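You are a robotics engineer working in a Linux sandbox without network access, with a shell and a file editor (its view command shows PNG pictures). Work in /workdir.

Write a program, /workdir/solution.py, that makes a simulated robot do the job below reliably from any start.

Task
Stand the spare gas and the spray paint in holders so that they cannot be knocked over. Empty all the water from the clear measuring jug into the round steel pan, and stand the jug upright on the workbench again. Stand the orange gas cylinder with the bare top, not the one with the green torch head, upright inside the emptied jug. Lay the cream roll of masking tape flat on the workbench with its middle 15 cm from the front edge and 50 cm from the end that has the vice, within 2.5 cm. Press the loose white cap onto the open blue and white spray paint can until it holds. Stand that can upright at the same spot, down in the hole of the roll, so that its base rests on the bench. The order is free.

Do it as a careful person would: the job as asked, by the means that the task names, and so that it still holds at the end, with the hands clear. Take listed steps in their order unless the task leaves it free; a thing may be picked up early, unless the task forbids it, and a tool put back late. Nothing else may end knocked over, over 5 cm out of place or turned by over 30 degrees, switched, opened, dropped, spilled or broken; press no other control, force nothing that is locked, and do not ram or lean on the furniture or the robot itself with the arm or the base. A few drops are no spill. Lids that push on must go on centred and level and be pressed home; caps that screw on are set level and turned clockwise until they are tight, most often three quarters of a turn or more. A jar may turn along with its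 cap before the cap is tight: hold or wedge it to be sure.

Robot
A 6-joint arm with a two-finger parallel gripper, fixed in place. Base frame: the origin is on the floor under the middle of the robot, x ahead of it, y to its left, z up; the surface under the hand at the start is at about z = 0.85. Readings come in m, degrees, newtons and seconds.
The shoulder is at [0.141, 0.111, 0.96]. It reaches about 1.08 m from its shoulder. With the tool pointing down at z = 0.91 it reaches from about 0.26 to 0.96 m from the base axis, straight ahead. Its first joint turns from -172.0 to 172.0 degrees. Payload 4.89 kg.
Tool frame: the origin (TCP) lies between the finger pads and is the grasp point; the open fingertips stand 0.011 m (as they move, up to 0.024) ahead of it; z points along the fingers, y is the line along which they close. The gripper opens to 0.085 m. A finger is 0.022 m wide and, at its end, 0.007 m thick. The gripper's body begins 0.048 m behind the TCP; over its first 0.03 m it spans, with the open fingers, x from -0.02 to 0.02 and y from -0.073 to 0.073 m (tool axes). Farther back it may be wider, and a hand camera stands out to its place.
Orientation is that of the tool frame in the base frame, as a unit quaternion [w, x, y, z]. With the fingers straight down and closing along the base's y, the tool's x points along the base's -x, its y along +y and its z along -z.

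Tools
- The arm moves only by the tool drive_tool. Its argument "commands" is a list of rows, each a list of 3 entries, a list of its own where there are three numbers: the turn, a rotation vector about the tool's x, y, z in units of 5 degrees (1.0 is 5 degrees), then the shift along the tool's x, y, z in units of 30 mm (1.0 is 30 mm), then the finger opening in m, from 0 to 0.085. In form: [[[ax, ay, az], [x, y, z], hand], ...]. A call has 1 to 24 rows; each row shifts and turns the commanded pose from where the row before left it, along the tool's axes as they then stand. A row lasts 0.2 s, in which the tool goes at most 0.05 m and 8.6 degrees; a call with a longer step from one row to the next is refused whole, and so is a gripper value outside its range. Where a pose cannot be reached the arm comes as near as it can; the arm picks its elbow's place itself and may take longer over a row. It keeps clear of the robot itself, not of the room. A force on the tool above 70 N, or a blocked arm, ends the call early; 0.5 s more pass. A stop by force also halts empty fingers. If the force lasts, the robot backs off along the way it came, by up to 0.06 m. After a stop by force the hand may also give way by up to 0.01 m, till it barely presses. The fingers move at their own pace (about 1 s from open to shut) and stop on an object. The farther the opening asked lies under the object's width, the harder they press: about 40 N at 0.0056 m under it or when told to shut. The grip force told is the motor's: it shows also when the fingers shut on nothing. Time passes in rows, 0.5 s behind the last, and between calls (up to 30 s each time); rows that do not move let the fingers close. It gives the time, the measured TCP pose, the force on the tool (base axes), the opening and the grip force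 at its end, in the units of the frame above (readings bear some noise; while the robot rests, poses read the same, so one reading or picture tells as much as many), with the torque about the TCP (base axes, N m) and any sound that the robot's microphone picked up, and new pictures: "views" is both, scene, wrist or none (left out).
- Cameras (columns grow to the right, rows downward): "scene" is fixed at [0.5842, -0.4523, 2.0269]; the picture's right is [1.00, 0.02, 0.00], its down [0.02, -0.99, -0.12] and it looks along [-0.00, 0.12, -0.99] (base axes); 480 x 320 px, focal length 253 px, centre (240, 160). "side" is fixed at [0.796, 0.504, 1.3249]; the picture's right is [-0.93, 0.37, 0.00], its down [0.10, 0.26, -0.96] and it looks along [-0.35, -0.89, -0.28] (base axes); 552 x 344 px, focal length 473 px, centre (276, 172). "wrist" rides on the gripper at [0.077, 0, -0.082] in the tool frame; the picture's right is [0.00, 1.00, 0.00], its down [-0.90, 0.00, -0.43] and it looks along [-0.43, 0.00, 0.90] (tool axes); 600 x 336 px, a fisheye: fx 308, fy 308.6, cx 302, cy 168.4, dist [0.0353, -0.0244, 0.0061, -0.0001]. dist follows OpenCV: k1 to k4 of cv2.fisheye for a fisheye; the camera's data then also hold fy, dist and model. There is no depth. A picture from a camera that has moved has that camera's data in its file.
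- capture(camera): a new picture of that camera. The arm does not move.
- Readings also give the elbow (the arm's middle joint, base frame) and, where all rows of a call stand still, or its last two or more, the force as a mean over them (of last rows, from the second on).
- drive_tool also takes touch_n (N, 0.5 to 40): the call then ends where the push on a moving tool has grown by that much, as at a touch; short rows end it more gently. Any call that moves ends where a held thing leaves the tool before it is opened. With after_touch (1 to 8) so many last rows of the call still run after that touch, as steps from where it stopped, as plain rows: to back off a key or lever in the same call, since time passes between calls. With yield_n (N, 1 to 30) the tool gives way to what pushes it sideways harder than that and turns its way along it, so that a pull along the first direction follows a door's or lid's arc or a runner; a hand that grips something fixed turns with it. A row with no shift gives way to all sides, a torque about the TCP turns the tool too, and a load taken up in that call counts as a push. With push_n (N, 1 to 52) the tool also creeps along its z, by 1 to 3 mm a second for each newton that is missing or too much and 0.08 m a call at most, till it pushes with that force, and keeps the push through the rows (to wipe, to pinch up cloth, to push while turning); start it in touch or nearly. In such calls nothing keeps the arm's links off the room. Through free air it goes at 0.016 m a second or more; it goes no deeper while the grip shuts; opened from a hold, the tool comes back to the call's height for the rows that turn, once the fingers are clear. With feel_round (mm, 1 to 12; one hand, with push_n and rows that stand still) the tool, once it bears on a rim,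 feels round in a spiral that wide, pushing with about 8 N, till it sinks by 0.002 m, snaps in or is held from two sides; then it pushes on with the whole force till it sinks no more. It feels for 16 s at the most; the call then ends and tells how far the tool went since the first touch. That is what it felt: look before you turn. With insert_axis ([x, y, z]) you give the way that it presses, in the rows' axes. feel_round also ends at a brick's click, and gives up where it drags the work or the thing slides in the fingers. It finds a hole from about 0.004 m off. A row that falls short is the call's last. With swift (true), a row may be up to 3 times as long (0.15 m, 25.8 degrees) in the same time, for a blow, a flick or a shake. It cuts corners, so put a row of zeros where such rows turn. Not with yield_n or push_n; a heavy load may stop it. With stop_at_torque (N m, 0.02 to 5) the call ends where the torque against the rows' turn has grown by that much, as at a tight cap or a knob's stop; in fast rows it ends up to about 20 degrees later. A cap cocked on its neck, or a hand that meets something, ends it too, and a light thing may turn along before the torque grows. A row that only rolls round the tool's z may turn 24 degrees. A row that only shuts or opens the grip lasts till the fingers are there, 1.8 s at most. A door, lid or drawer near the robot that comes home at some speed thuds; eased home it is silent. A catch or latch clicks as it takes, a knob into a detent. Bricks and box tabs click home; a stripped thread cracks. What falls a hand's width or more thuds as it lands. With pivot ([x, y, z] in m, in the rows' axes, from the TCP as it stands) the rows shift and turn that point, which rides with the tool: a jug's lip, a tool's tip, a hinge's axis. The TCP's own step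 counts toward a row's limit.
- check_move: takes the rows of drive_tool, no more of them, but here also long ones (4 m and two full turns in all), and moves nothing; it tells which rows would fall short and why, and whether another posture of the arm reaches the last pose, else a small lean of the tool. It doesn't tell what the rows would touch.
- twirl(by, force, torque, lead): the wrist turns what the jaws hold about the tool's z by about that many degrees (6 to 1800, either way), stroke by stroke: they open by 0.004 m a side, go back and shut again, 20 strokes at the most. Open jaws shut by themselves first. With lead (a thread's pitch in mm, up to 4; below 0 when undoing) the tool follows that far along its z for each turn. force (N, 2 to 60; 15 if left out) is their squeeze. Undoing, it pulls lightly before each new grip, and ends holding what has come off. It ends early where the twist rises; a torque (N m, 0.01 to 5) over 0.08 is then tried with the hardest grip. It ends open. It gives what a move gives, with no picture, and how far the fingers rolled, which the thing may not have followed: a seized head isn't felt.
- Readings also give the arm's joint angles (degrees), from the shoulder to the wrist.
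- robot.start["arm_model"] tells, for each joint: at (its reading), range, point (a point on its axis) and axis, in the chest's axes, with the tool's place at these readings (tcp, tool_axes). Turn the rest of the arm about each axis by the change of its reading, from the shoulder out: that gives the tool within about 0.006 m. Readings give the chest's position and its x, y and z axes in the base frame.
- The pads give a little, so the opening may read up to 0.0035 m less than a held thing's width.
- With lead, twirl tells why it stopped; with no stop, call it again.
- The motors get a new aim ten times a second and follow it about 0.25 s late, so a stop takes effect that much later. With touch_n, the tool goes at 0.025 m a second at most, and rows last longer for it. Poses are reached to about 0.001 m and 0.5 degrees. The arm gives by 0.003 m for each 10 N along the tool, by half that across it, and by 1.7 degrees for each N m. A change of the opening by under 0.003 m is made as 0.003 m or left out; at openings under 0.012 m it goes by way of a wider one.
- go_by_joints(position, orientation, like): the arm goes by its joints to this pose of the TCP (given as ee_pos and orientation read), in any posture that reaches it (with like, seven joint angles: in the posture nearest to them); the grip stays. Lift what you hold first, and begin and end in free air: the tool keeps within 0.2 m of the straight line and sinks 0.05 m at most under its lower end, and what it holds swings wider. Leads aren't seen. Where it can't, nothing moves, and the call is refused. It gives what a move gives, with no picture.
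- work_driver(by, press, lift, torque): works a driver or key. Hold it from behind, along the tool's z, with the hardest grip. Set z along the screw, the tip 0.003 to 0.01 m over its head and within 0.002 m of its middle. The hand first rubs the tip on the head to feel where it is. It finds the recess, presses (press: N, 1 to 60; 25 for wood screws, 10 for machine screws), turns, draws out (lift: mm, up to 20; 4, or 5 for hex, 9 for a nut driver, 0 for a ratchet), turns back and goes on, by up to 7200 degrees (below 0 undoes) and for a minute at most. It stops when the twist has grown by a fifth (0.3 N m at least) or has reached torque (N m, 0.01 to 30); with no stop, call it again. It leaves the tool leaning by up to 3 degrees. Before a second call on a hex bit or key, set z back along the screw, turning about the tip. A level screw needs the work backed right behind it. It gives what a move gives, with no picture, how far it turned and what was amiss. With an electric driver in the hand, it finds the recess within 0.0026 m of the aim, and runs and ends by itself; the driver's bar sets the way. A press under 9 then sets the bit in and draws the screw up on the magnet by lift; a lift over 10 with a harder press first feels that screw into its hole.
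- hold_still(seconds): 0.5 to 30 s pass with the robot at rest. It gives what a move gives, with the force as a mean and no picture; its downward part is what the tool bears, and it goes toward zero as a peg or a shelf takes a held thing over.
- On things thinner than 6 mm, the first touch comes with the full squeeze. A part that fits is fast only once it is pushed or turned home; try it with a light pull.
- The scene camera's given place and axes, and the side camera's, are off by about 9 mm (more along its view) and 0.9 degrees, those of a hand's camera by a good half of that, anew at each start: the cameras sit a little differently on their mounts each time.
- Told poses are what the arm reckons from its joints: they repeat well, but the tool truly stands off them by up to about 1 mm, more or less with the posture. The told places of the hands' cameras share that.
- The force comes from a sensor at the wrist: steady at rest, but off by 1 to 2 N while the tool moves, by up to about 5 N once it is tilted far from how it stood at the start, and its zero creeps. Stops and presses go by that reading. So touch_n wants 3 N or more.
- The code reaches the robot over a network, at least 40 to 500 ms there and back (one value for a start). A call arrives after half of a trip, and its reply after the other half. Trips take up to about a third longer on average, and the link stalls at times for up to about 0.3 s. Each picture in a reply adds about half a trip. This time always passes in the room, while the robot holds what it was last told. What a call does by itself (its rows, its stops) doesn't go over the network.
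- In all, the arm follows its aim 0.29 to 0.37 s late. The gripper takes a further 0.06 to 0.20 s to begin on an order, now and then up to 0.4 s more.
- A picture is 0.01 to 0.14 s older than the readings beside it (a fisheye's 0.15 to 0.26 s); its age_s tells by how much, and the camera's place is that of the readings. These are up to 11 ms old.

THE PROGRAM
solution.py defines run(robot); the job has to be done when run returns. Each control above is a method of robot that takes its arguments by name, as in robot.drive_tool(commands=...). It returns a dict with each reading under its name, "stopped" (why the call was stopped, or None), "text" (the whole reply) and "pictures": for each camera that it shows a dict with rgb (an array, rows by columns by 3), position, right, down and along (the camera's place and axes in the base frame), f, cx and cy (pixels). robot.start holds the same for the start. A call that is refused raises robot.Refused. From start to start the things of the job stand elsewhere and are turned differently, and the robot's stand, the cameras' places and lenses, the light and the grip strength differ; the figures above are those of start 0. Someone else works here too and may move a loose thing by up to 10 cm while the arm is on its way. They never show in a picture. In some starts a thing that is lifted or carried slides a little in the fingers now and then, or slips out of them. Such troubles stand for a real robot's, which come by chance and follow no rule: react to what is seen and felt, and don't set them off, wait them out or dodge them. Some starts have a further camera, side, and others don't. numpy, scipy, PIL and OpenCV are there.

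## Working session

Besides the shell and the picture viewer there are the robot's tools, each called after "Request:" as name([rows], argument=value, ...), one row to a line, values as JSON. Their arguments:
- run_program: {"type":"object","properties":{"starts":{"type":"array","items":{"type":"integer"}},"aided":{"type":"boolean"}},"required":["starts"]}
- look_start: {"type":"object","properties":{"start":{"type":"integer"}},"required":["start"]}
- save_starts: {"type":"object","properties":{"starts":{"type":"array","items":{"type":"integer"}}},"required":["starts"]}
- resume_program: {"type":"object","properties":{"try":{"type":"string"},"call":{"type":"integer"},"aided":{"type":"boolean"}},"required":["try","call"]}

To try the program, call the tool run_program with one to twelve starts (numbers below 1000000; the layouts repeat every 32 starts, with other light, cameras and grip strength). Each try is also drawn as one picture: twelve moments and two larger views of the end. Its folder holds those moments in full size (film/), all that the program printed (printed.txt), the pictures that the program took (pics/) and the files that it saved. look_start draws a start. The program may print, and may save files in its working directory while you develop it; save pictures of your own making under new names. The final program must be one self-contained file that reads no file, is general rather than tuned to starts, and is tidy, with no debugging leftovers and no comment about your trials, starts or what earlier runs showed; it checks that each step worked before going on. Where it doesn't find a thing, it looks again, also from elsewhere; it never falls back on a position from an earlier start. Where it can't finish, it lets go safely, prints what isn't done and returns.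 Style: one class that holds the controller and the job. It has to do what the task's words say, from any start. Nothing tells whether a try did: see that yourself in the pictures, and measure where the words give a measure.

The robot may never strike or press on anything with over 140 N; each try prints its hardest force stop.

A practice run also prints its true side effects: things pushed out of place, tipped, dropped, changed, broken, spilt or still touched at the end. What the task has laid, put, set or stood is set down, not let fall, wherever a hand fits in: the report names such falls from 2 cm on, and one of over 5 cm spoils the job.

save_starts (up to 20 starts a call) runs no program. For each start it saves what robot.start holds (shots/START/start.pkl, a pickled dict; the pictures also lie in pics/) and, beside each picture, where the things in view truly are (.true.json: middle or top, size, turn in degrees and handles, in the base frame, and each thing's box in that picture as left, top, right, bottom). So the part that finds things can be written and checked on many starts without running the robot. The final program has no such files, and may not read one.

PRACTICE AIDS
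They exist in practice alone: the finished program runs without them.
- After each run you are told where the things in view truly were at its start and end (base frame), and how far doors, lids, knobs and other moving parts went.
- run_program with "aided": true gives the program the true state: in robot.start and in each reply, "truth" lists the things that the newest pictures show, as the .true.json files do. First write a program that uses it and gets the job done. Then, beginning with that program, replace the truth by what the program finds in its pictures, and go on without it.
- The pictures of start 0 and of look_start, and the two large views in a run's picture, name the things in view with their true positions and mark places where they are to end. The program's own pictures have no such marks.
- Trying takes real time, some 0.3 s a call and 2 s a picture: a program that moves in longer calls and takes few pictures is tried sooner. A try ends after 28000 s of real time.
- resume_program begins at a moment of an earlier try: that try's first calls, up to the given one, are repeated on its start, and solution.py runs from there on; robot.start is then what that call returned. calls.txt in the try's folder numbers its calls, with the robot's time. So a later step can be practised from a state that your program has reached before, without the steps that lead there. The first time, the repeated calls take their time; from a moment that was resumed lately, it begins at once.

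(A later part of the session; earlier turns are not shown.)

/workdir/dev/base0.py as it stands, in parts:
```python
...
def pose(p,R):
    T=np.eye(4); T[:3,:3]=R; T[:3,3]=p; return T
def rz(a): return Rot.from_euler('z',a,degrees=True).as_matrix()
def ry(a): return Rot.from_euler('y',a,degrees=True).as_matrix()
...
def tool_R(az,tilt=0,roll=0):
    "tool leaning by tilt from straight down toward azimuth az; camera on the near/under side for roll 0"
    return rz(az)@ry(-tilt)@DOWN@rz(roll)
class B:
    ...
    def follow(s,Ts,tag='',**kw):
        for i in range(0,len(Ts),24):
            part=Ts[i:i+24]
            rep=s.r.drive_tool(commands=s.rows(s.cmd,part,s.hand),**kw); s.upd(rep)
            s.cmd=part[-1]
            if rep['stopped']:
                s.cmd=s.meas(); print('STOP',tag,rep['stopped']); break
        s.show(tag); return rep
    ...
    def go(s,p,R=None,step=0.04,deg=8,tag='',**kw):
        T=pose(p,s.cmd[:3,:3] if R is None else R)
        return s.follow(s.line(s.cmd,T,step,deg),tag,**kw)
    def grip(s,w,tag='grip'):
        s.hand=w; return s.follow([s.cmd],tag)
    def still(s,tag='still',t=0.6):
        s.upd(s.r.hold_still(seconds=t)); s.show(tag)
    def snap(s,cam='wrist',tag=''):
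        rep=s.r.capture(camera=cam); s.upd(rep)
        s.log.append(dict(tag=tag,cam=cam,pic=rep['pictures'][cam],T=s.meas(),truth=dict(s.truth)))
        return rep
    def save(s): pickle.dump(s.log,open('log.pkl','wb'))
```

View /workdir/v/m0.png

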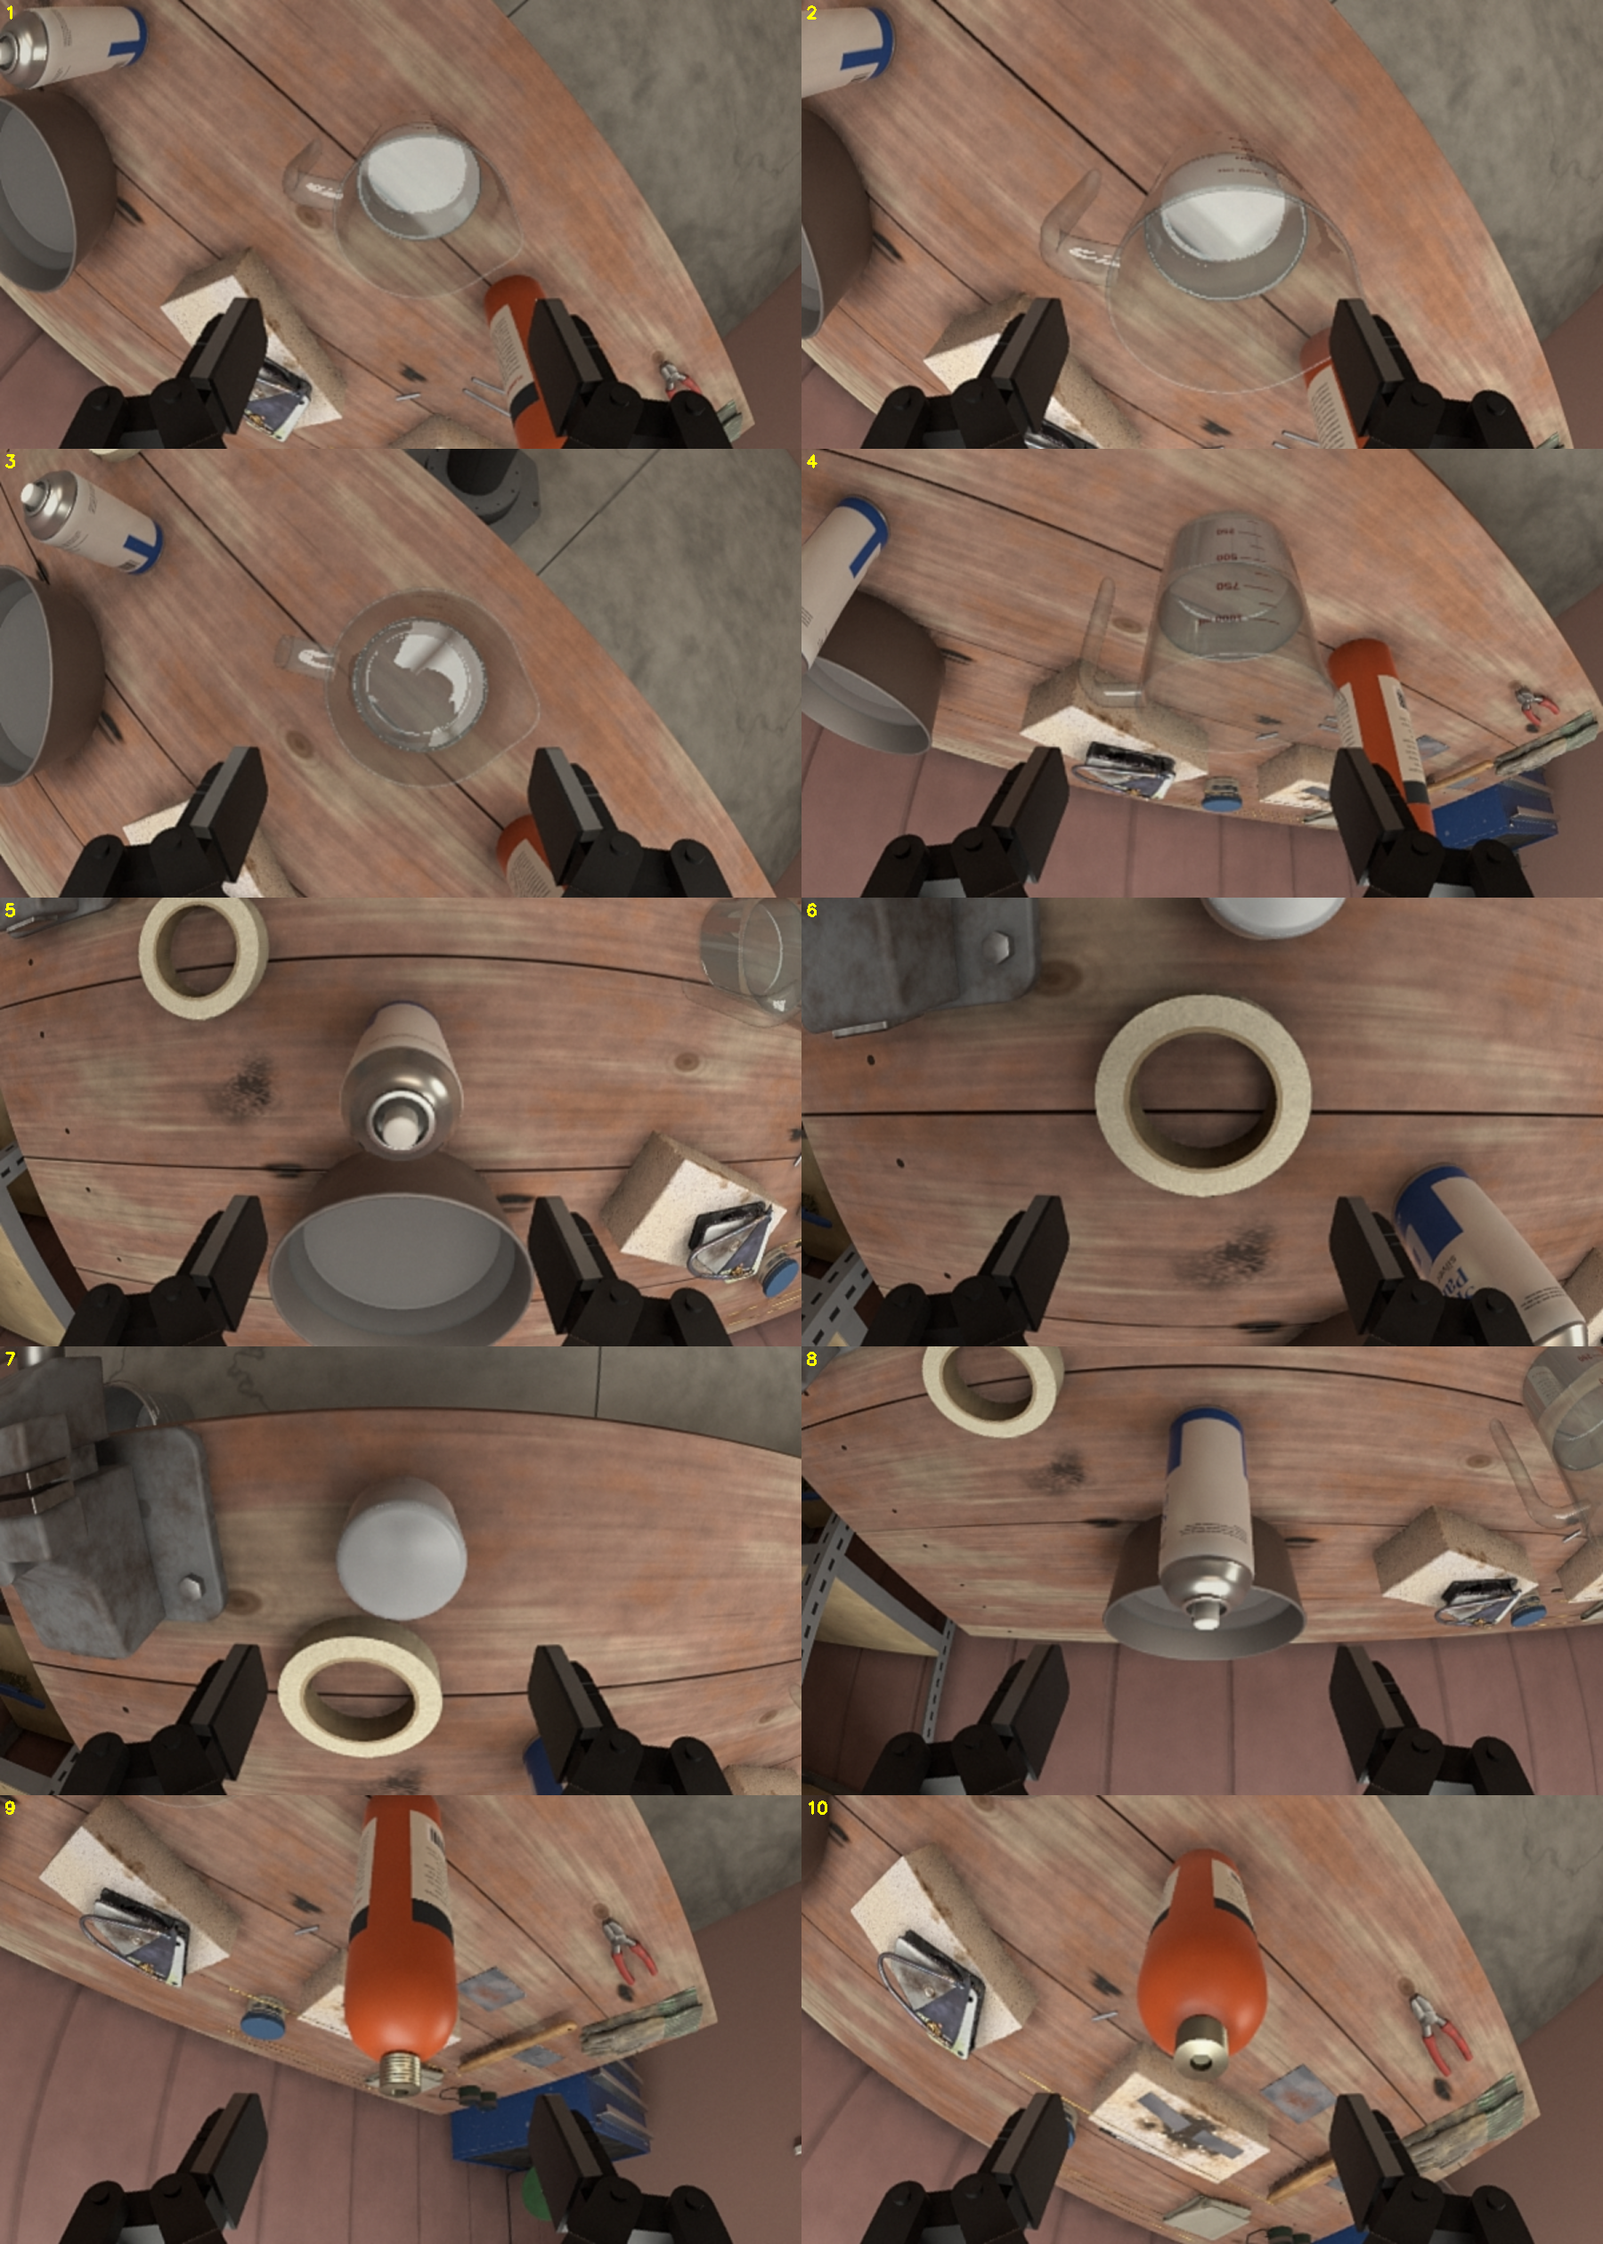

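```bash
cd /workdir/dev; cat > cam.py <<'E'
import numpy as np, cv2, pickle
from scipy.spatial.transform import Rotation as Rot
from scipy.optimize import least_squares
class Cam:
    def __init__(s,pic,fix=np.zeros(6)):
        s.pic=pic; s.rgb=pic['rgb']
        R=np.array([pic['right'],pic['down'],pic['along']],float).T
        u,_,vt=np.linalg.svd(R); s.R0=u@vt; s.p0=np.array(pic['position'],float)
        s.f=np.array([pic['f'],pic.get('fy',pic['f'])]); s.c=np.array([pic['cx'],pic['cy']])-OFF
        s.k=np.array(pic['dist']) if pic.get('model')=='fisheye' else None
        s.set(fix)
    def set(s,fix):
        s.p=s.p0+s.R0@fix[:3]; s.R=s.R0@Rot.from_rotvec(fix[3:6]).as_matrix(); return s
    def proj(s,P):
        q=(np.asarray(P)-s.p)@s.R
        if s.k is None: return q[...,:2]/np.maximum(q[...,2:],1e-6)*s.f+s.c
        r=np.hypot(q[...,0],q[...,1])+1e-12; t=np.arctan2(r,q[...,2]); t2=t*t
        td=t*(1+t2*(s.k[0]+t2*(s.k[1]+t2*(s.k[2]+t2*s.k[3]))))
        return q[...,:2]*(td/r)[...,None]*s.f+s.c
    def ray(s,uv):
        m=(np.asarray(uv,float)-s.c)/s.f
        if s.k is None: d=np.concatenate([m,np.ones_like(m[...,:1])],-1)
        else:
            td=np.linalg.norm(m,axis=-1)+1e-12; t=td.copy()
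            for _ in range(6):
                t2=t*t; t=td/(1+t2*(s.k[0]+t2*(s.k[1]+t2*(s.k[2]+t2*s.k[3]))))
            d=np.concatenate([m*(np.sin(t)/td)[...,None],np.cos(t)[...,None]],-1)
        d=d@s.R.T; return d/np.linalg.norm(d,axis=-1,keepdims=True)
    def onz(s,uv,z):
        d=s.ray(uv); return s.p+d*((z-s.p[2])/d[...,2:])
    def warp(s,P,img=None):
        uv=s.proj(P).astype(np.float32); return cv2.remap(s.rgb if img is None else img,uv[...,0],uv[...,1],cv2.INTER_LINEAR)
OFF=0.0
def grid(x0,x1,y0,y1,res,z):
    X,Y=np.meshgrid(np.arange(x0,x1,res),np.arange(y0,y1,res)); return np.dstack([X,Y,np.full_like(X,z)])
def calib(cams,z=0.85,verbose=True,box=(0.0,1.2,-1.1,0.3),freez=False):
    res=0.0012; G=grid(*box,res,z)
    sift=cv2.SIFT_create(contrastThreshold=0.008); F=[]
    for c in cams:
        m=np.zeros(c.rgb.shape[:2],np.uint8); m[4:215,4:-4]=255; m[4:-4,215:390]=255
        M=c.warp(G,m); d=G-c.p; M[(-d[...,2]/np.linalg.norm(d,axis=-1))<0.55]=0
        g=cv2.cvtColor(c.warp(G),cv2.COLOR_RGB2GRAY)
        k,de=sift.detectAndCompute(g,cv2.erode((M>250).astype(np.uint8),np.ones((9,9))))
        P=np.array([[box[0]+p.pt[0]*res,box[2]+p.pt[1]*res,z] for p in k]); F.append((P,de,c.proj(P)))
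    pairs=[]
    for i in range(len(cams)):
        for j in range(i):
            ms=cv2.BFMatcher().knnMatch(F[i][1],F[j][1],k=2)
            g=[(a.queryIdx,a.trainIdx) for a,b in ms if a.distance<0.75*b.distance and np.linalg.norm(F[i][0][a.queryIdx]-F[j][0][a.trainIdx])<0.025]
            if len(g)>5:
                g=np.array(g); pairs.append((i,j,F[i][2][g[:,0]],F[j][2][g[:,1]]))
    def resid(x):
        for c in cams: c.set(x[:6])
        return np.concatenate([((cams[i].onz(a,z+x[6]*freez)-cams[j].onz(b,z+x[6]*freez))[:,:2]*1000).ravel() for i,j,a,b in pairs]+[x[:3]/0.02,x[3:6]/0.04,[x[6]/0.02]])
    r0=resid(np.zeros(7))
    sol=least_squares(resid,np.zeros(7),loss='soft_l1',f_scale=0.5,x_scale=0.01)
    sol=least_squares(resid,sol.x,loss='cauchy',f_scale=0.5,x_scale=0.01)
    r=resid(sol.x)
    if verbose: print(len(r)//2,'matches; med before',np.median(abs(r0)),'after',np.median(abs(r)),'fix mm',np.round(sol.x[:3]*1000,2),'deg',np.round(np.degrees(sol.x[3:6]),3),'dz',round(sol.x[6]*1000,2))
    return sol.x
E
cat > /tmp/t1.py <<'E'
import sys; sys.path.insert(0,'/workdir/dev')
import cam; from cam import *
L=pickle.load(open('/workdir/runs/004_start0/log.pkl','rb'))
for off in (0,0.5):
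    cam.OFF=off
    cams=[Cam(l['pic']) for l in L]
    calib(cams); calib(cams,freez=True); calib(cams[:5]); calib(cams[5:])
E
time python3 /tmp/t1.py
```

```text
5370 matches; med before 2.1678955079328377 after 0.501213292432065 fix mm [ 2.62 -0.25 -7.52] deg [ 0.165 -0.143 -0.122] dz 0.0
5386 matches; med before 2.141864203586308 after 0.45833521284088796 fix mm [ 3.17  0.14 -8.09] deg [ 0.159 -0.135 -0.149] dz 0.79
2325 matches; med before 1.0886910328672117 after 0.44527640206637464 fix mm [ 2.33 -0.24 -8.84] deg [ 0.131 -0.059 -0.183] dz 0.0
898 matches; med before 2.740716253024189 after 0.4405764240468235 fix mm [ 3.65 -0.36 -7.22] deg [ 0.303 -0.14  -0.129] dz 0.0
5359 matches; med before 2.2116943359883345 after 0.4973840281040087 fix mm [ 2.48 -0.53 -7.49] deg [ 0.238 -0.216 -0.124] dz 0.0
5306 matches; med before 2.1938464908017874 after 0.4613430277374819 fix mm [ 3.05 -0.04 -8.03] deg [ 0.237 -0.221 -0.149] dz 0.77
2315 matches; med before 1.1837083181773789 after 0.4544209289523149 fix mm [ 2.2  -0.31 -8.82] deg [ 0.223 -0.147 -0.196] dz 0.0
906 matches; med before 2.882211133317769 after 0.4418388998379541 fix mm [ 3.29 -0.69 -7.25] deg [ 0.366 -0.22  -0.124] dz 0.0
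real	0m25.768s
user	0m35.819s
sys	0m0.858s
```

```bash
cd /workdir/dev; cat > /tmp/t2.py <<'E'
import sys; sys.path.insert(0,'/workdir/dev')
from cam import *
L=pickle.load(open('/workdir/runs/004_start0/log.pkl','rb'))
fix=np.r_[np.array([2.8,0,-7.8])/1000,np.radians([.16,-.14,-.135])]
cams=[Cam(l['pic'],fix) for l in L]
def panel(c,o,u,v,hw=0.11,res=0.0004,enh=False):
    a=np.arange(-hw,hw,res); P=np.array(o)+a[None,:,None]*np.array(u)-a[:,None,None]*np.array(v)
    uv=c.proj(P).astype(np.float32); im=cv2.remap(c.rgb,uv[...,0],uv[...,1],cv2.INTER_CUBIC)[:,:,::-1].copy()
    if enh: im=np.clip((im.astype(float)-im.mean())*2.2+120,0,255).astype(np.uint8)
    for k in np.arange(-0.1,0.101,0.01):
        for m in np.arange(-0.1,0.101,0.01):
            cv2.circle(im,(int(round((k+hw)/res)),int(round((m+hw)/res))),2 if (round(k*100)%5==0 and round(m*100)%5==0) else 0,(255,255,0),-1)
    return im
a=np.radians(-104); u=np.array([np.cos(a),np.sin(a),0]); w=np.array([-np.sin(a),np.cos(a),0]); Z=np.array([0,0,1.])
p1=panel(cams[3],[0.594,-0.206,0.995],u,w,enh=True)
p2=panel(cams[4],[0.594,-0.206,0.95],u,Z,enh=True)
def side(c,o):
    d=np.array(o)-c.p; d[2]=0; d/=np.linalg.norm(d); return panel(c,o,np.cross(d,Z),Z)
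p3=side(cams[8],[0.45,-0.496,0.95]); p4=side(cams[9],[0.763,-0.076,1.05])
cv2.imwrite('/workdir/v/m0.png',np.vstack([np.hstack([p1,p2]),np.hstack([p3,p4])]))
E
python3 /tmp/t2.py
```

```text
(no output)
```

View /workdir/v/m0.png

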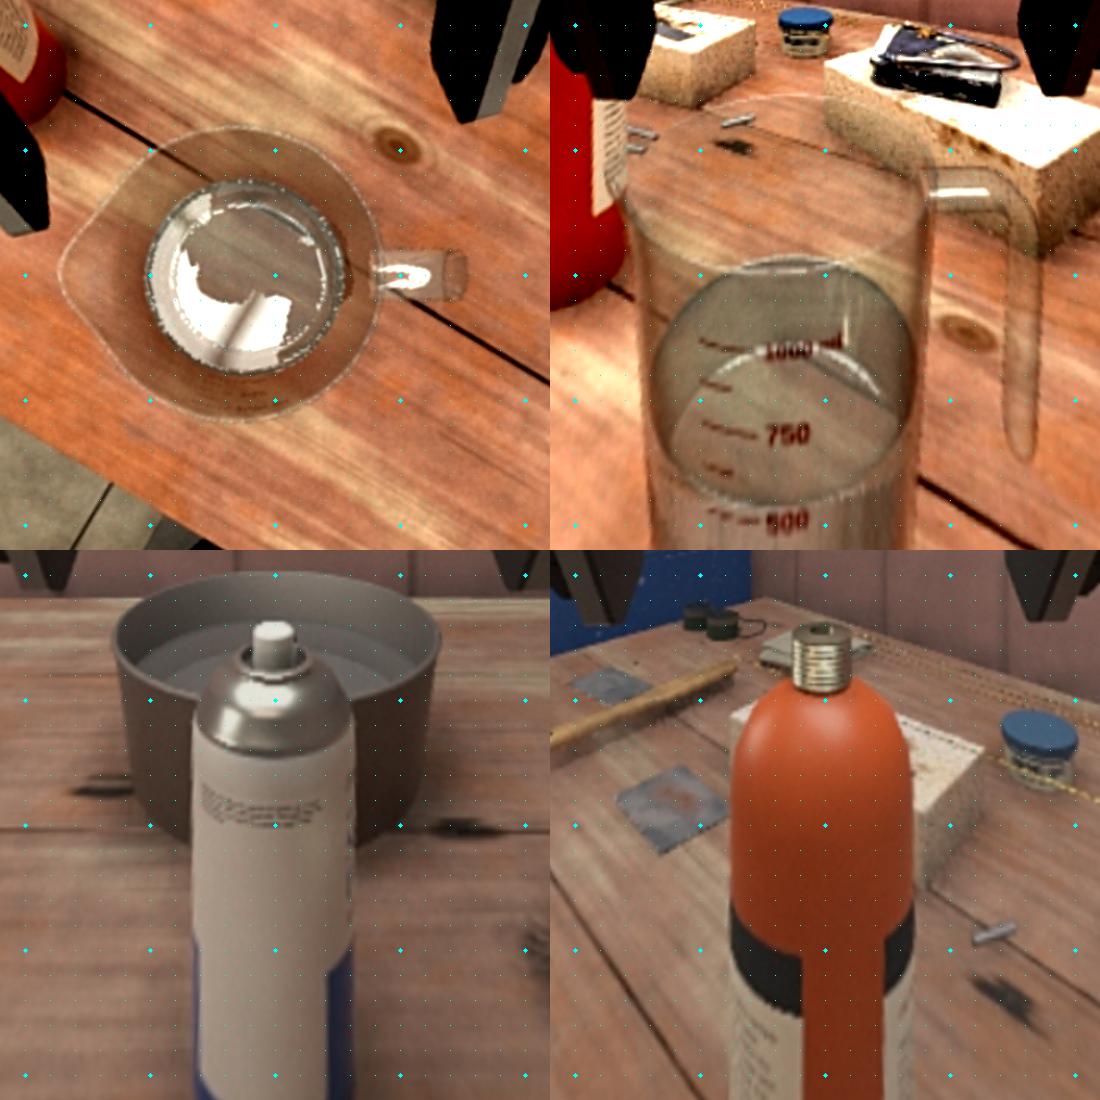

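```bash
cd /workdir/dev; cat > e2.py <<'E'
def run(robot):
    b=B(robot)
    t=b.truth['measuring jug']; h=t['yaw']; u=rz(h)[:,0]
    ax=np.array(t['centre'])-0.016*u; ax[2]=0.85
    J=pose(ax,rz(h+180))   # x to the spout
    R=tool_R(h+90,45); g=ax+0.095*u+[0,0,0.095]
    b.hand=0.034
    b.go(g-0.12*R[:,2]+[0,0,0.1],R,tag='pre0'); b.go(g-0.10*R[:,2],tag='pre'); b.snap('wrist','pre')
    b.go(g,step=0.01,touch_n=6,tag='in'); b.still(); b.snap('wrist','in'); b.snap('side','in')
    b.grip(0.0); b.still()
    G=np.linalg.inv(J)@b.cmd
    b.go(g+[0,0,0.03],step=0.005,tag='lift'); b.still(); b.snap('wrist','lift'); print(b.truth['measuring jug'])
    b.go(g+[0,0,0.22],step=0.02,tag='lift'); b.still(); b.snap('side','lift'); print(b.truth['measuring jug'])
    pan=np.array(b.truth['quench pan']['centre'])
    lip=np.array([0.071,0,0.145])
    def at(az,th,z,back=0.02):
        Rj=rz(az)@ry(th); p=np.array([pan[0],pan[1],z])-back*rz(az)[:,0]
        return pose(p-Rj@lip,Rj)@G
    T=at(40,0,1.215); b.go(T[:3,3],T[:3,:3],step=0.02,deg=4,tag='over'); b.still()
    prev=(40,0,1.215)
    for st in [(40,30,1.10),(45,45,1.05),(50,55,1.03),(55,62,1.02),(60,70,1.01),(65,78,1.0),(70,85,0.99),(75,92,0.985),(80,100,0.985),(80,110,0.985)]:
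        n=max(5,int((st[1]-prev[1])/1.0)) if st[1]>45 else 10
        b.follow([at(*(np.array(prev)+(np.array(st)-prev)*k/n)) for k in range(1,n+1)],tag=str(st)); prev=st
        if st[1] in (70,): b.snap('side',str(st))
        b.still(t=1.0); print([l for l in b.last['text'].split('\n')[11:]])
        if st[1] in (55,70,110): b.snap('wrist',str(st)); print(b.truth['measuring jug'])
    b.snap('side','end')
    st=(40,0,1.215); n=24
    b.follow([at(*(np.array(prev)+(np.array(st)-prev)*k/n)) for k in range(1,n+1)],tag='back'); b.still()
    b.go(g+[0,0,0.22],R); b.still(); b.go(g+[0,0,0.02]); b.still(); b.go(g-[0,0,0.01],step=0.003,touch_n=3,tag='down'); b.still()
    b.grip(0.034); b.go(g-0.1*R[:,2],step=0.01); b.snap('wrist','out'); b.go(g+[-0.1,0,0.25])
    b.save()
E
cat base0.py e2.py > ../solution.py
```

```text
(no output)
```

Request:
run_program(starts=[0], aided=true)

```text
start 0: the program crashed; ended at 79 s after 40 calls; force stops 0; side effects: spray paint is still touched; picture: runs/005_start0/film.png
truly, at the start (base frame, m): measuring jug middle [0.594, -0.206, 0.922], turned -104.0 degrees; quench pan middle [0.593, -0.641, 0.9], turned -25.0 degrees; workbench top top [0.813, -0.318, 0.85], turned -135.0 degrees; gas cylinder middle [0.763, -0.076, 0.988], turned 127.0 degrees; masking tape middle [0.273, -0.554, 0.862], turned 50.0 degrees; spray can middle [0.45, -0.496, 0.939], turned -27.0 degrees
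truly, at the end (base frame, m): measuring jug middle [0.59, -0.283, 0.922], turned -118.0 degrees; quench pan middle [0.593, -0.641, 0.9], turned -25.0 degrees; workbench top top [0.813, -0.318, 0.85], turned -135.0 degrees; gas cylinder middle [0.763, -0.076, 0.988], turned 127.0 degrees; masking tape middle [0.273, -0.554, 0.862], turned 50.0 degrees; spray can middle [0.45, -0.498, 0.94], turned -27.0 degrees
 -4.4] M [-0.53, -0.36, 0.5] op 0.0 29.1 q [-62.9, 37.3, 0.0, 85.9, 210.3, 92.8, -85.7]
['chest position: [-0.0003, 0.0001, 0.96]', 'chest axes: [[1.0, 0.0, 0.0002], [0.0, 1.0, -0.0003], [-0.0002, 0.0003, 1.0]]', 'hardest press of base, trunk or arm so far: 80 N', 'stops so far: 1']
STOP (75, 92, 0.985) stopped in row 3: the arm was blocked (forearm on something outside); the commanded pose is now the measured one
(75, 92, 0.985) t 72.6 p [0.549, -0.6776, 1.1871] err mm [0. 0. 0.] deg [0. 0. 0.] F [-3.9, -0.3, -4.2] M [-0.47, -0.36, 0.52] op 0.0 28.8 q [-62.9, 36.2, 0.0, 86.2, 211.1, 91.9, -86.6]
still t 74.6 p [0.549, -0.6776, 1.1872] err mm [0.  0.  0.1] deg [-0.16 -0.04 -0.  ] F [-4.0, -0.6, -4.0] M [-0.46, -0.34, 0.56] op 0.0 28.9 q [-62.9, 36.3, 0.0, 86.2, 211.2, 91.9, -86.6]
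['chest axes: [[1.0, 0.0, 0.0], [0.0, 1.0, 0.0], [0.0, 0.0, 1.0]]', 'hardest press of base, trunk or arm so far: 80 N', 'stops so far: 2']
STOP (80, 100, 0.985) stopped in row 3: the arm was blocked (forearm on something outside); the commanded pose is now the measured one
(80, 100, 0.985) t 76.0 p [0.5533, -0.6696, 1.189] err mm [0. 0. 0.] deg [0. 0. 0.] F [-4.8, -0.4, -4.4] M [-0.52, -0.36, 0.64] op 0.0 28.3 q [-63.1, 37.1, 0.0, 86.7, 215.5, 89.4, -89.1]
still t 77.9 p [0.5531, -0.6695, 1.1893] err mm [-0.2  0.1  0.3] deg [-0.06 -0.1   0.06] F [-4.6, -0.4, -4.7] M [-0.54, -0.38, 0.6] op 0.0 28.7 q [-63.1, 37.1, 0.0, 86.7, 215.6, 89.4, -89.1]
['chest position: [-0.0002, 0.0001, 0.96]', 'chest axes: [[1.0, 0.0, 0.0002], [0.0, 1.0, -0.0002], [-0.0002, 0.0002, 1.0]]', 'hardest press of base, trunk or arm so far: 80 N', 'stops so far: 3']
Traceback (most recent call last):
  File "solution.py", line 81, in run
    b.follow([at(*(np.array(prev)+(np.array(st)-prev)*k/n)) for k in range(1,n+1)],tag=str(st)); prev=st
    ~~~~~~~~^^^^^^^^^^^^^^^^^^^^^^^^^^^^^^^^^^^^^^^^^^^^^^^^^^^^^^^^^^^^^^^^^^^^^^^^^^^^^^^^^^^
  File "solution.py", line 39, in follow
    rep=s.r.drive_tool(commands=s.rows(s.cmd,part,s.hand),**kw); s.upd(rep)
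Refused: row 1 steps farther than a row can; nothing moved
```

```bash
cd /workdir; grep -v "^\['chest" runs/005_start0/printed.txt | head -36 | cut -c1-230;  python3 -c "
import cv2,glob,numpy as np
fs=sorted(glob.glob('runs/005_start0/pics/*.png'))[3:]; print(fs)
ims=[cv2.resize(cv2.imread(f),(480,280)) for f in fs]
while len(ims)%3: ims.append(ims[0]*0)
cv2.imwrite('v/m0.png',np.vstack([np.hstack(ims[k:k+3]) for k in range(0,len(ims),3)]))"
```

```text
pre0 t 2.1 p [0.4922, -0.2626, 1.1303] err mm [-0.4 -0.5  0.4] deg [0.19 0.32 0.13] F [-2.9, 0.7, -2.4] M [-0.13, -0.5, 0.01] op 0.0344 0.1 q [-62.4, -19.0, 0.0, 125.9, 140.1, 58.2, -38.7]
pre t 3.9 p [0.5056, -0.2657, 1.016] err mm [-0.7 -0.2  0.3] deg [ 0.11  0.23 -0.01] F [-3.3, 0.3, -1.9] M [-0.08, -0.48, 0.05] op 0.0344 0.0 q [-60.7, -6.9, 0.0, 136.6, 163.9, 59.1, -36.9]
STOP in stopped in row 8: the force on the tool changed by as much as was asked; the commanded pose now lies on the row's line, as far along as the tool got
in t 8.7 p [0.549, -0.2765, 0.9709] err mm [0. 0. 0.] deg [0. 0. 0.] F [-2.2, 0.5, -2.7] M [-0.11, -0.45, 0.02] op 0.0344 0.1 q [-55.7, 5.9, 0.0, 133.9, 176.2, 62.0, -32.2]
still t 10.3 p [0.5489, -0.2765, 0.9714] err mm [-0.1  0.   0.5] deg [-0.11  0.01 -0.04] F [-2.7, 0.6, -3.0] M [-0.13, -0.53, 0.01] op 0.0344 0.0 q [-55.6, 5.8, 0.0, 133.9, 176.2, 62.1, -32.2]
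grip t 13.9 p [0.5488, -0.2767, 0.9714] err mm [-0.2 -0.2  0.5] deg [-0.17  0.02 -0.19] F [-3.4, -0.7, -2.7] M [-0.13, -0.54, 0.01] op 0.0087 39.6 q [-55.6, 5.8, 0.0, 133.9, 176.2, 62.1, -32.2]
still t 15.5 p [0.5488, -0.2767, 0.9714] err mm [-0.2 -0.2  0.5] deg [-0.11  0.01 -0.04] F [-3.7, -0.8, -2.8] M [-0.13, -0.55, 0.05] op 0.0087 39.7 q [-55.6, 5.8, 0.0, 133.9, 176.2, 62.1, -32.2]
lift t 17.9 p [0.5741, -0.283, 0.9752] err mm [-0.8 -0.3  0.2] deg [-0.1   0.27  0.32] F [-5.2, 0.6, -4.4] M [-0.13, -0.44, 0.22] op 0.0087 39.9 q [-53.2, 8.6, 0.0, 129.8, 175.6, 63.5, -30.4]
still t 19.5 p [0.5741, -0.2829, 0.9752] err mm [-0.8 -0.2  0.2] deg [-0.11  0.16  0.32] F [-4.7, 0.4, -4.2] M [-0.12, -0.4, 0.21] op 0.0087 40.1 q [-53.2, 8.6, 0.0, 129.8, 175.7, 63.5, -30.4]
{'name': 'measuring jug', 'centre': [0.611, -0.209, 0.924], 'size': [0.173, 0.12, 0.145], 'yaw': -97.0, 'tilt': 2, 'foot_top_z': [0.849, 1.0], 'handles': [[0.602, -0.289, 0.933]]}
STOP lift stopped in row 5: the held thing left the tool; the commanded pose is now the measured one
lift t 22.2 p [0.5739, -0.2824, 1.0654] err mm [0. 0. 0.] deg [0. 0. 0.] F [-2.9, 0.4, -2.7] M [-0.1, -0.52, 0.03] op 0.0 28.7 q [-53.2, -1.2, 0.0, 123.5, 160.1, 63.5, -30.1]
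still t 23.8 p [0.5739, -0.2826, 1.0654] err mm [ 0.  -0.2  0. ] deg [0. 0. 0.] F [-2.8, 0.6, -2.4] M [-0.11, -0.49, 0.0] op 0.0 28.7 q [-53.2, -1.2, 0.0, 123.5, 160.1, 63.5, -30.1]
{'name': 'measuring jug', 'centre': [0.59, -0.283, 0.922], 'size': [0.173, 0.12, 0.145], 'yaw': -118.0, 'tilt': 0, 'foot_top_z': [0.85, 0.995], 'handles': [[0.552, -0.354, 0.93]]}
over t 31.8 p [0.4334, -0.7403, 1.1914] err mm [0.2 0.1 0.5] deg [-0.25  0.18 -0.  ] F [-3.0, 0.6, -1.8] M [-0.17, -0.41, 0.18] op 0.0 28.6 q [-78.2, 26.0, 0.0, 70.6, 137.7, 70.5, -21.0]
still t 33.4 p [0.4334, -0.7402, 1.1912] err mm [0.2 0.2 0.3] deg [-0.25  0.18 -0.  ] F [-2.8, 0.8, -1.7] M [-0.19, -0.4, 0.16] op 0.0 29.0 q [-78.2, 26.0, 0.0, 70.6, 137.8, 70.6, -21.0]
(40, 30, 1.1) t 36.7 p [0.4414, -0.7335, 1.1624] err mm [0.4 0.3 0.1] deg [ 0.11 -0.28 -0.16] F [-2.5, -0.4, -1.1] M [-0.07, -0.31, 0.28] op 0.0 28.6 q [-70.4, 26.6, 0.0, 79.2, 157.5, 94.9, -35.0]
still t 38.8 p [0.4413, -0.7335, 1.1624] err mm [0.3 0.3 0.1] deg [ 0.14 -0.18 -0.2 ] F [-2.4, -0.5, -0.8] M [-0.03, -0.28, 0.27] op 0.0 28.4 q [-70.4, 26.6, 0.0, 79.2, 157.5, 94.9, -35.0]
(45, 45, 1.05) t 41.9 p [0.4653, -0.7316, 1.1504] err mm [ 0.5 -0.1 -0.1] deg [-0.14  0.21 -0.17] F [-2.4, 0.2, -1.1] M [-0.13, -0.26, 0.31] op 0.0 28.7 q [-66.8, 29.9, 0.0, 81.3, 170.4, 102.0, -47.8]
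still t 43.9 p [0.4652, -0.7316, 1.1505] err mm [ 0.4 -0.1 -0. ] deg [-0.04  0.04 -0.19] F [-2.3, -0.6, -1.4] M [-0.1, -0.27, 0.29] op 0.0 29.0 q [-66.8, 29.9, 0.0, 81.3, 170.2, 101.9, -47.7]
(50, 55, 1.03) t 47.2 p [0.4859, -0.7276, 1.1523] err mm [ 0.1 -0.2 -0.1] deg [-0.05  0.06 -0.07] F [-3.2, -0.8, -1.5] M [-0.12, -0.3, 0.43] op 0.0 28.6 q [-64.9, 32.1, 0.0, 82.0, 179.2, 103.4, -57.6]
still t 49.3 p [0.4857, -0.7277, 1.1525] err mm [-0.1 -0.3  0.1] deg [-0.05  0.06 -0.07] F [-3.1, -0.8, -1.3] M [-0.08, -0.28, 0.42] op 0.0 28.4 q [-65.0, 32.0, 0.0, 82.0, 179.2, 103.4, -57.6]
{'name': 'measuring jug', 'centre': [0.59, -0.283, 0.922], 'size': [0.173, 0.12, 0.145], 'yaw': -118.0, 'tilt': 0, 'foot_top_z': [0.85, 0.995], 'handles': [[0.552, -0.354, 0.93]]}
(55, 62, 1.02) t 52.5 p [0.503, -0.7236, 1.1555] err mm [ 0.3 -0.1 -0. ] deg [ 0.31  0.14 -0.05] F [-3.6, -0.7, -2.5] M [-0.25, -0.33, 0.48] op 0.0 28.2 q [-64.3, 33.4, 0.0, 82.3, 185.3, 101.7, -65.1]
still t 54.6 p [0.503, -0.7235, 1.1555] err mm [ 0.3  0.  -0. ] deg [-0.11  0.18 -0.03] F [-3.2, -0.3, -2.5] M [-0.28, -0.32, 0.42] op 0.0 28.7 q [-64.2, 33.6, 0.0, 82.4, 186.1, 101.8, -65.3]
(60, 70, 1.01) t 57.3 p [0.5203, -0.7142, 1.1581] err mm [ 0.1 -0.3  0.1] deg [-0.01  0.16 -0.03] F [-3.6, -0.5, -2.8] M [-0.32, -0.32, 0.49] op 0.0 29.2 q [-63.5, 35.1, 0.0, 83.5, 194.1, 99.8, -73.3]
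still t 60.2 p [0.5205, -0.7141, 1.1581] err mm [ 0.3 -0.2  0.1] deg [-0.1   0.16 -0.05] F [-3.8, -0.2, -3.0] M [-0.35, -0.32, 0.51] op 0.0 28.8 q [-63.5, 35.1, 0.0, 83.5, 194.1, 99.8, -73.3]
{'name': 'measuring jug', 'centre': [0.59, -0.283, 0.922], 'size': [0.173, 0.12, 0.145], 'yaw': -118.0, 'tilt': 0, 'foot_top_z': [0.85, 0.995], 'handles': [[0.552, -0.354, 0.93]]}
(65, 78, 1.0) t 63.6 p [0.5364, -0.7006, 1.1578] err mm [ 0.5 -0.   0.2] deg [0.13 0.12 0.1 ] F [-3.9, -0.4, -3.5] M [-0.43, -0.34, 0.53] op 0.0 28.8 q [-63.0, 36.6, 0.0, 85.0, 202.8, 96.4, -80.5]
still t 65.6 p [0.5364, -0.7006, 1.1577] err mm [ 0.5 -0.   0.1] deg [0.13 0.12 0.1 ] F [-3.7, -0.5, -3.6] M [-0.43, -0.34, 0.51] op 0.0 28.5 q [-63.0, 36.6, 0.0, 85.0, 202.8, 96.4, -80.5]
STOP (70, 85, 0.99) stopped in row 7: the arm was blocked (forearm on something outside); the commanded pose is now the measured one
(70, 85, 0.99) t 68.3 p [0.5474, -0.6851, 1.1702] err mm [0. 0. 0.] deg [0. 0. 0.] F [-3.9, -0.2, -4.4] M [-0.54, -0.38, 0.51] op 0.0 28.4 q [-63.0, 37.3, 0.0, 86.0, 210.2, 92.6, -85.7]
still t 70.3 p [0.5474, -0.6851, 1.1709] err mm [0.  0.  0.7] deg [-0.33  0.01 -0.09] F [-3.8, -0.1, -4.4] M [-0.53, -0.36, 0.5] op 0.0 29.1 q [-62.9, 37.3, 0.0, 85.9, 210.3, 92.8, -85.7]
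STOP (75, 92, 0.985) stopped in row 3: the arm was blocked (forearm on something outside); the commanded pose is now the measured one
(75, 92, 0.985) t 72.6 p [0.549, -0.6776, 1.1871] err mm [0. 0. 0.] deg [0. 0. 0.] F [-3.9, -0.3, -4.2] M [-0.47, -0.36, 0.52] op 0.0 28.8 q [-62.9, 36.2, 0.0, 86.2, 211.1, 91.9, -86.6]
still t 74.6 p [0.549, -0.6776, 1.1872] err mm [0.  0.  0.1] deg [-0.16 -0.04 -0.  ] F [-4.0, -0.6, -4.0] M [-0.46, -0.34, 0.56] op 0.0 28.9 q [-62.9, 36.3, 0.0, 86.2, 211.2, 91.9, -86.6]
['runs/005_start0/pics/003_wrist.png', 'runs/005_start0/pics/007_wrist.png', 'runs/005_start0/pics/008_side.png', 'runs/005_start0/pics/015_wrist.png', 'runs/005_start0/pics/018_side.png', 'runs/005_start0/pics/032_wrist.png', 'runs/005_start0/pics/037_side.png', 'runs/005_start0/pics/040_wrist.png']
```

View /workdir/v/m0.png

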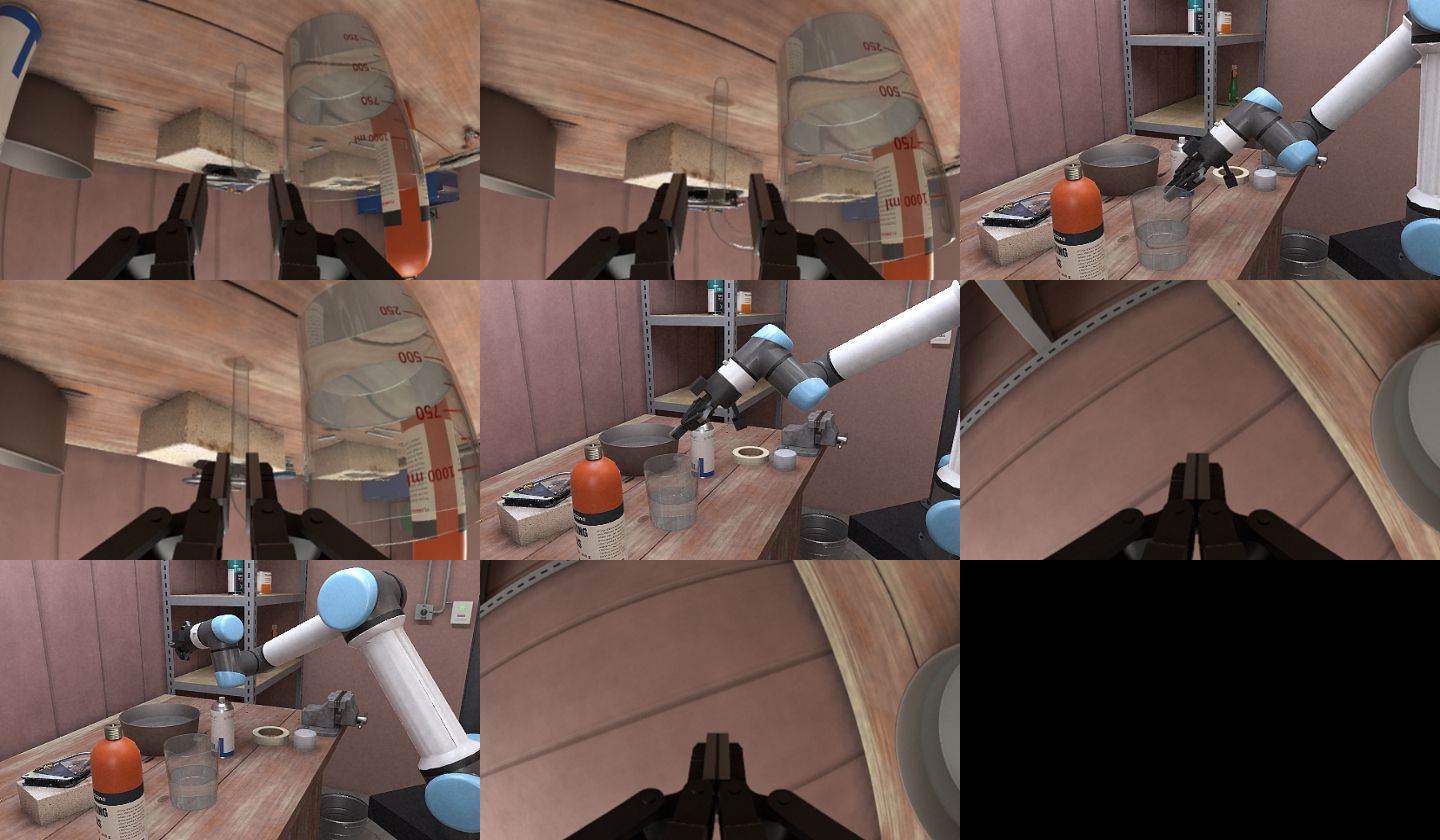

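```bash
cd /workdir/dev; cat > e2.py <<'E'
def run(robot):
    b=B(robot)
    t=b.truth['measuring jug']; h=t['yaw']; u=rz(h)[:,0]
    ax=np.array(t['centre'])-0.016*u; ax[2]=0.85
    J=pose(ax,rz(h+180))   # x to the spout
    R=tool_R(h+90,50); g=ax+0.095*u+[0,0,0.088]; f=rz(h+90)[:,0]
    b.hand=0.034
    b.go(g-0.06*f+[0,0,0.2],R,tag='pre0'); b.go(g-0.06*f,tag='pre'); b.snap('wrist','pre')
    b.go(g,step=0.005,touch_n=5,tag='in'); b.still(); b.snap('wrist','in')
    b.grip(0.0); b.still()
    G=np.linalg.inv(J)@b.cmd
    b.go(g+[0,0,0.03],step=0.005,tag='lift'); b.still(); b.snap('wrist','lift'); print(b.truth['measuring jug'])
    b.go(g+[0,0,0.22],step=0.02,tag='lift'); b.still(); b.snap('side','lift'); print(b.truth['measuring jug'])
    pan=np.array(b.truth['quench pan']['centre'])
    lip=np.array([0.071,0,0.145])
    def at(az,th,z,back=0.02):
        Rj=rz(az)@ry(th); p=np.array([pan[0],pan[1],z])-back*rz(az)[:,0]
        return pose(p-Rj@lip,Rj)@G
    T=at(40,0,1.215); b.go(T[:3,3],T[:3,:3],step=0.02,deg=4,tag='over'); b.still()
    prev=(40,0,1.215)
    for st in [(40,30,1.10),(45,45,1.05),(50,55,1.04),(55,62,1.04),(60,70,1.05),(65,78,1.06),(70,85,1.07),(70,92,1.08),(70,100,1.09),(70,110,1.10)]:
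        n=max(5,int((st[1]-prev[1])/1.0)) if st[1]>45 else 10
        b.follow([at(*(np.array(prev)+(np.array(st)-prev)*k/n)) for k in range(1,n+1)],tag=str(st)); prev=st
        if st[1] in (70,): b.snap('side',str(st))
        b.still(t=1.0); print([l for l in b.last['text'].split('\n')[8:] if l[:5] not in ('chest','elbow','joint')])
        if st[1] in (55,70,110): b.snap('wrist',str(st)); print(b.truth['measuring jug'])
    b.snap('side','end')
    st=(40,0,1.215); n=24
    b.follow([at(*(np.array(prev)+(np.array(st)-prev)*k/n)) for k in range(1,n+1)],tag='back'); b.still()
    b.go(g+[0,0,0.22],R); b.still(); b.go(g+[0,0,0.02]); b.still(); b.go(g-[0,0,0.01],step=0.003,touch_n=3,tag='down'); b.still()
    b.grip(0.034); b.go(g-0.06*f,step=0.01); b.snap('wrist','out'); b.go(g+[-0.1,0,0.25])
    b.save()
E
cat base0.py e2.py > ../solution.py
cat > /tmp/pm.py <<'E'
import cv2,glob,numpy as np,sys
d=sorted(glob.glob('/workdir/runs/*'))[-1] if sys.argv[1]=='-' else glob.glob('/workdir/runs/'+sys.argv[1]+'*')[0]
fs=sorted(glob.glob(d+'/pics/*.png'))[3:]
if len(sys.argv)>2: fs=eval('fs['+sys.argv[2]+']') if ':' in sys.argv[2] else [fs[int(i)] for i in sys.argv[2].split(',')]
w=int(sys.argv[3]) if len(sys.argv)>3 else 480; nc=int(sys.argv[4]) if len(sys.argv)>4 else 3
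ims=[cv2.putText(cv2.resize(cv2.imread(f),(w,int(w*.57)),interpolation=cv2.INTER_AREA),f.split('/')[-1][:3],(3,14),0,.5,(0,255,255),1) for f in fs]
while len(ims)%nc: ims.append(ims[0]*0)
cv2.imwrite('/workdir/v/m0.png',np.vstack([np.hstack(ims[k:k+nc]) for k in range(0,len(ims),nc)]))
E
```

```text
(no output)
```

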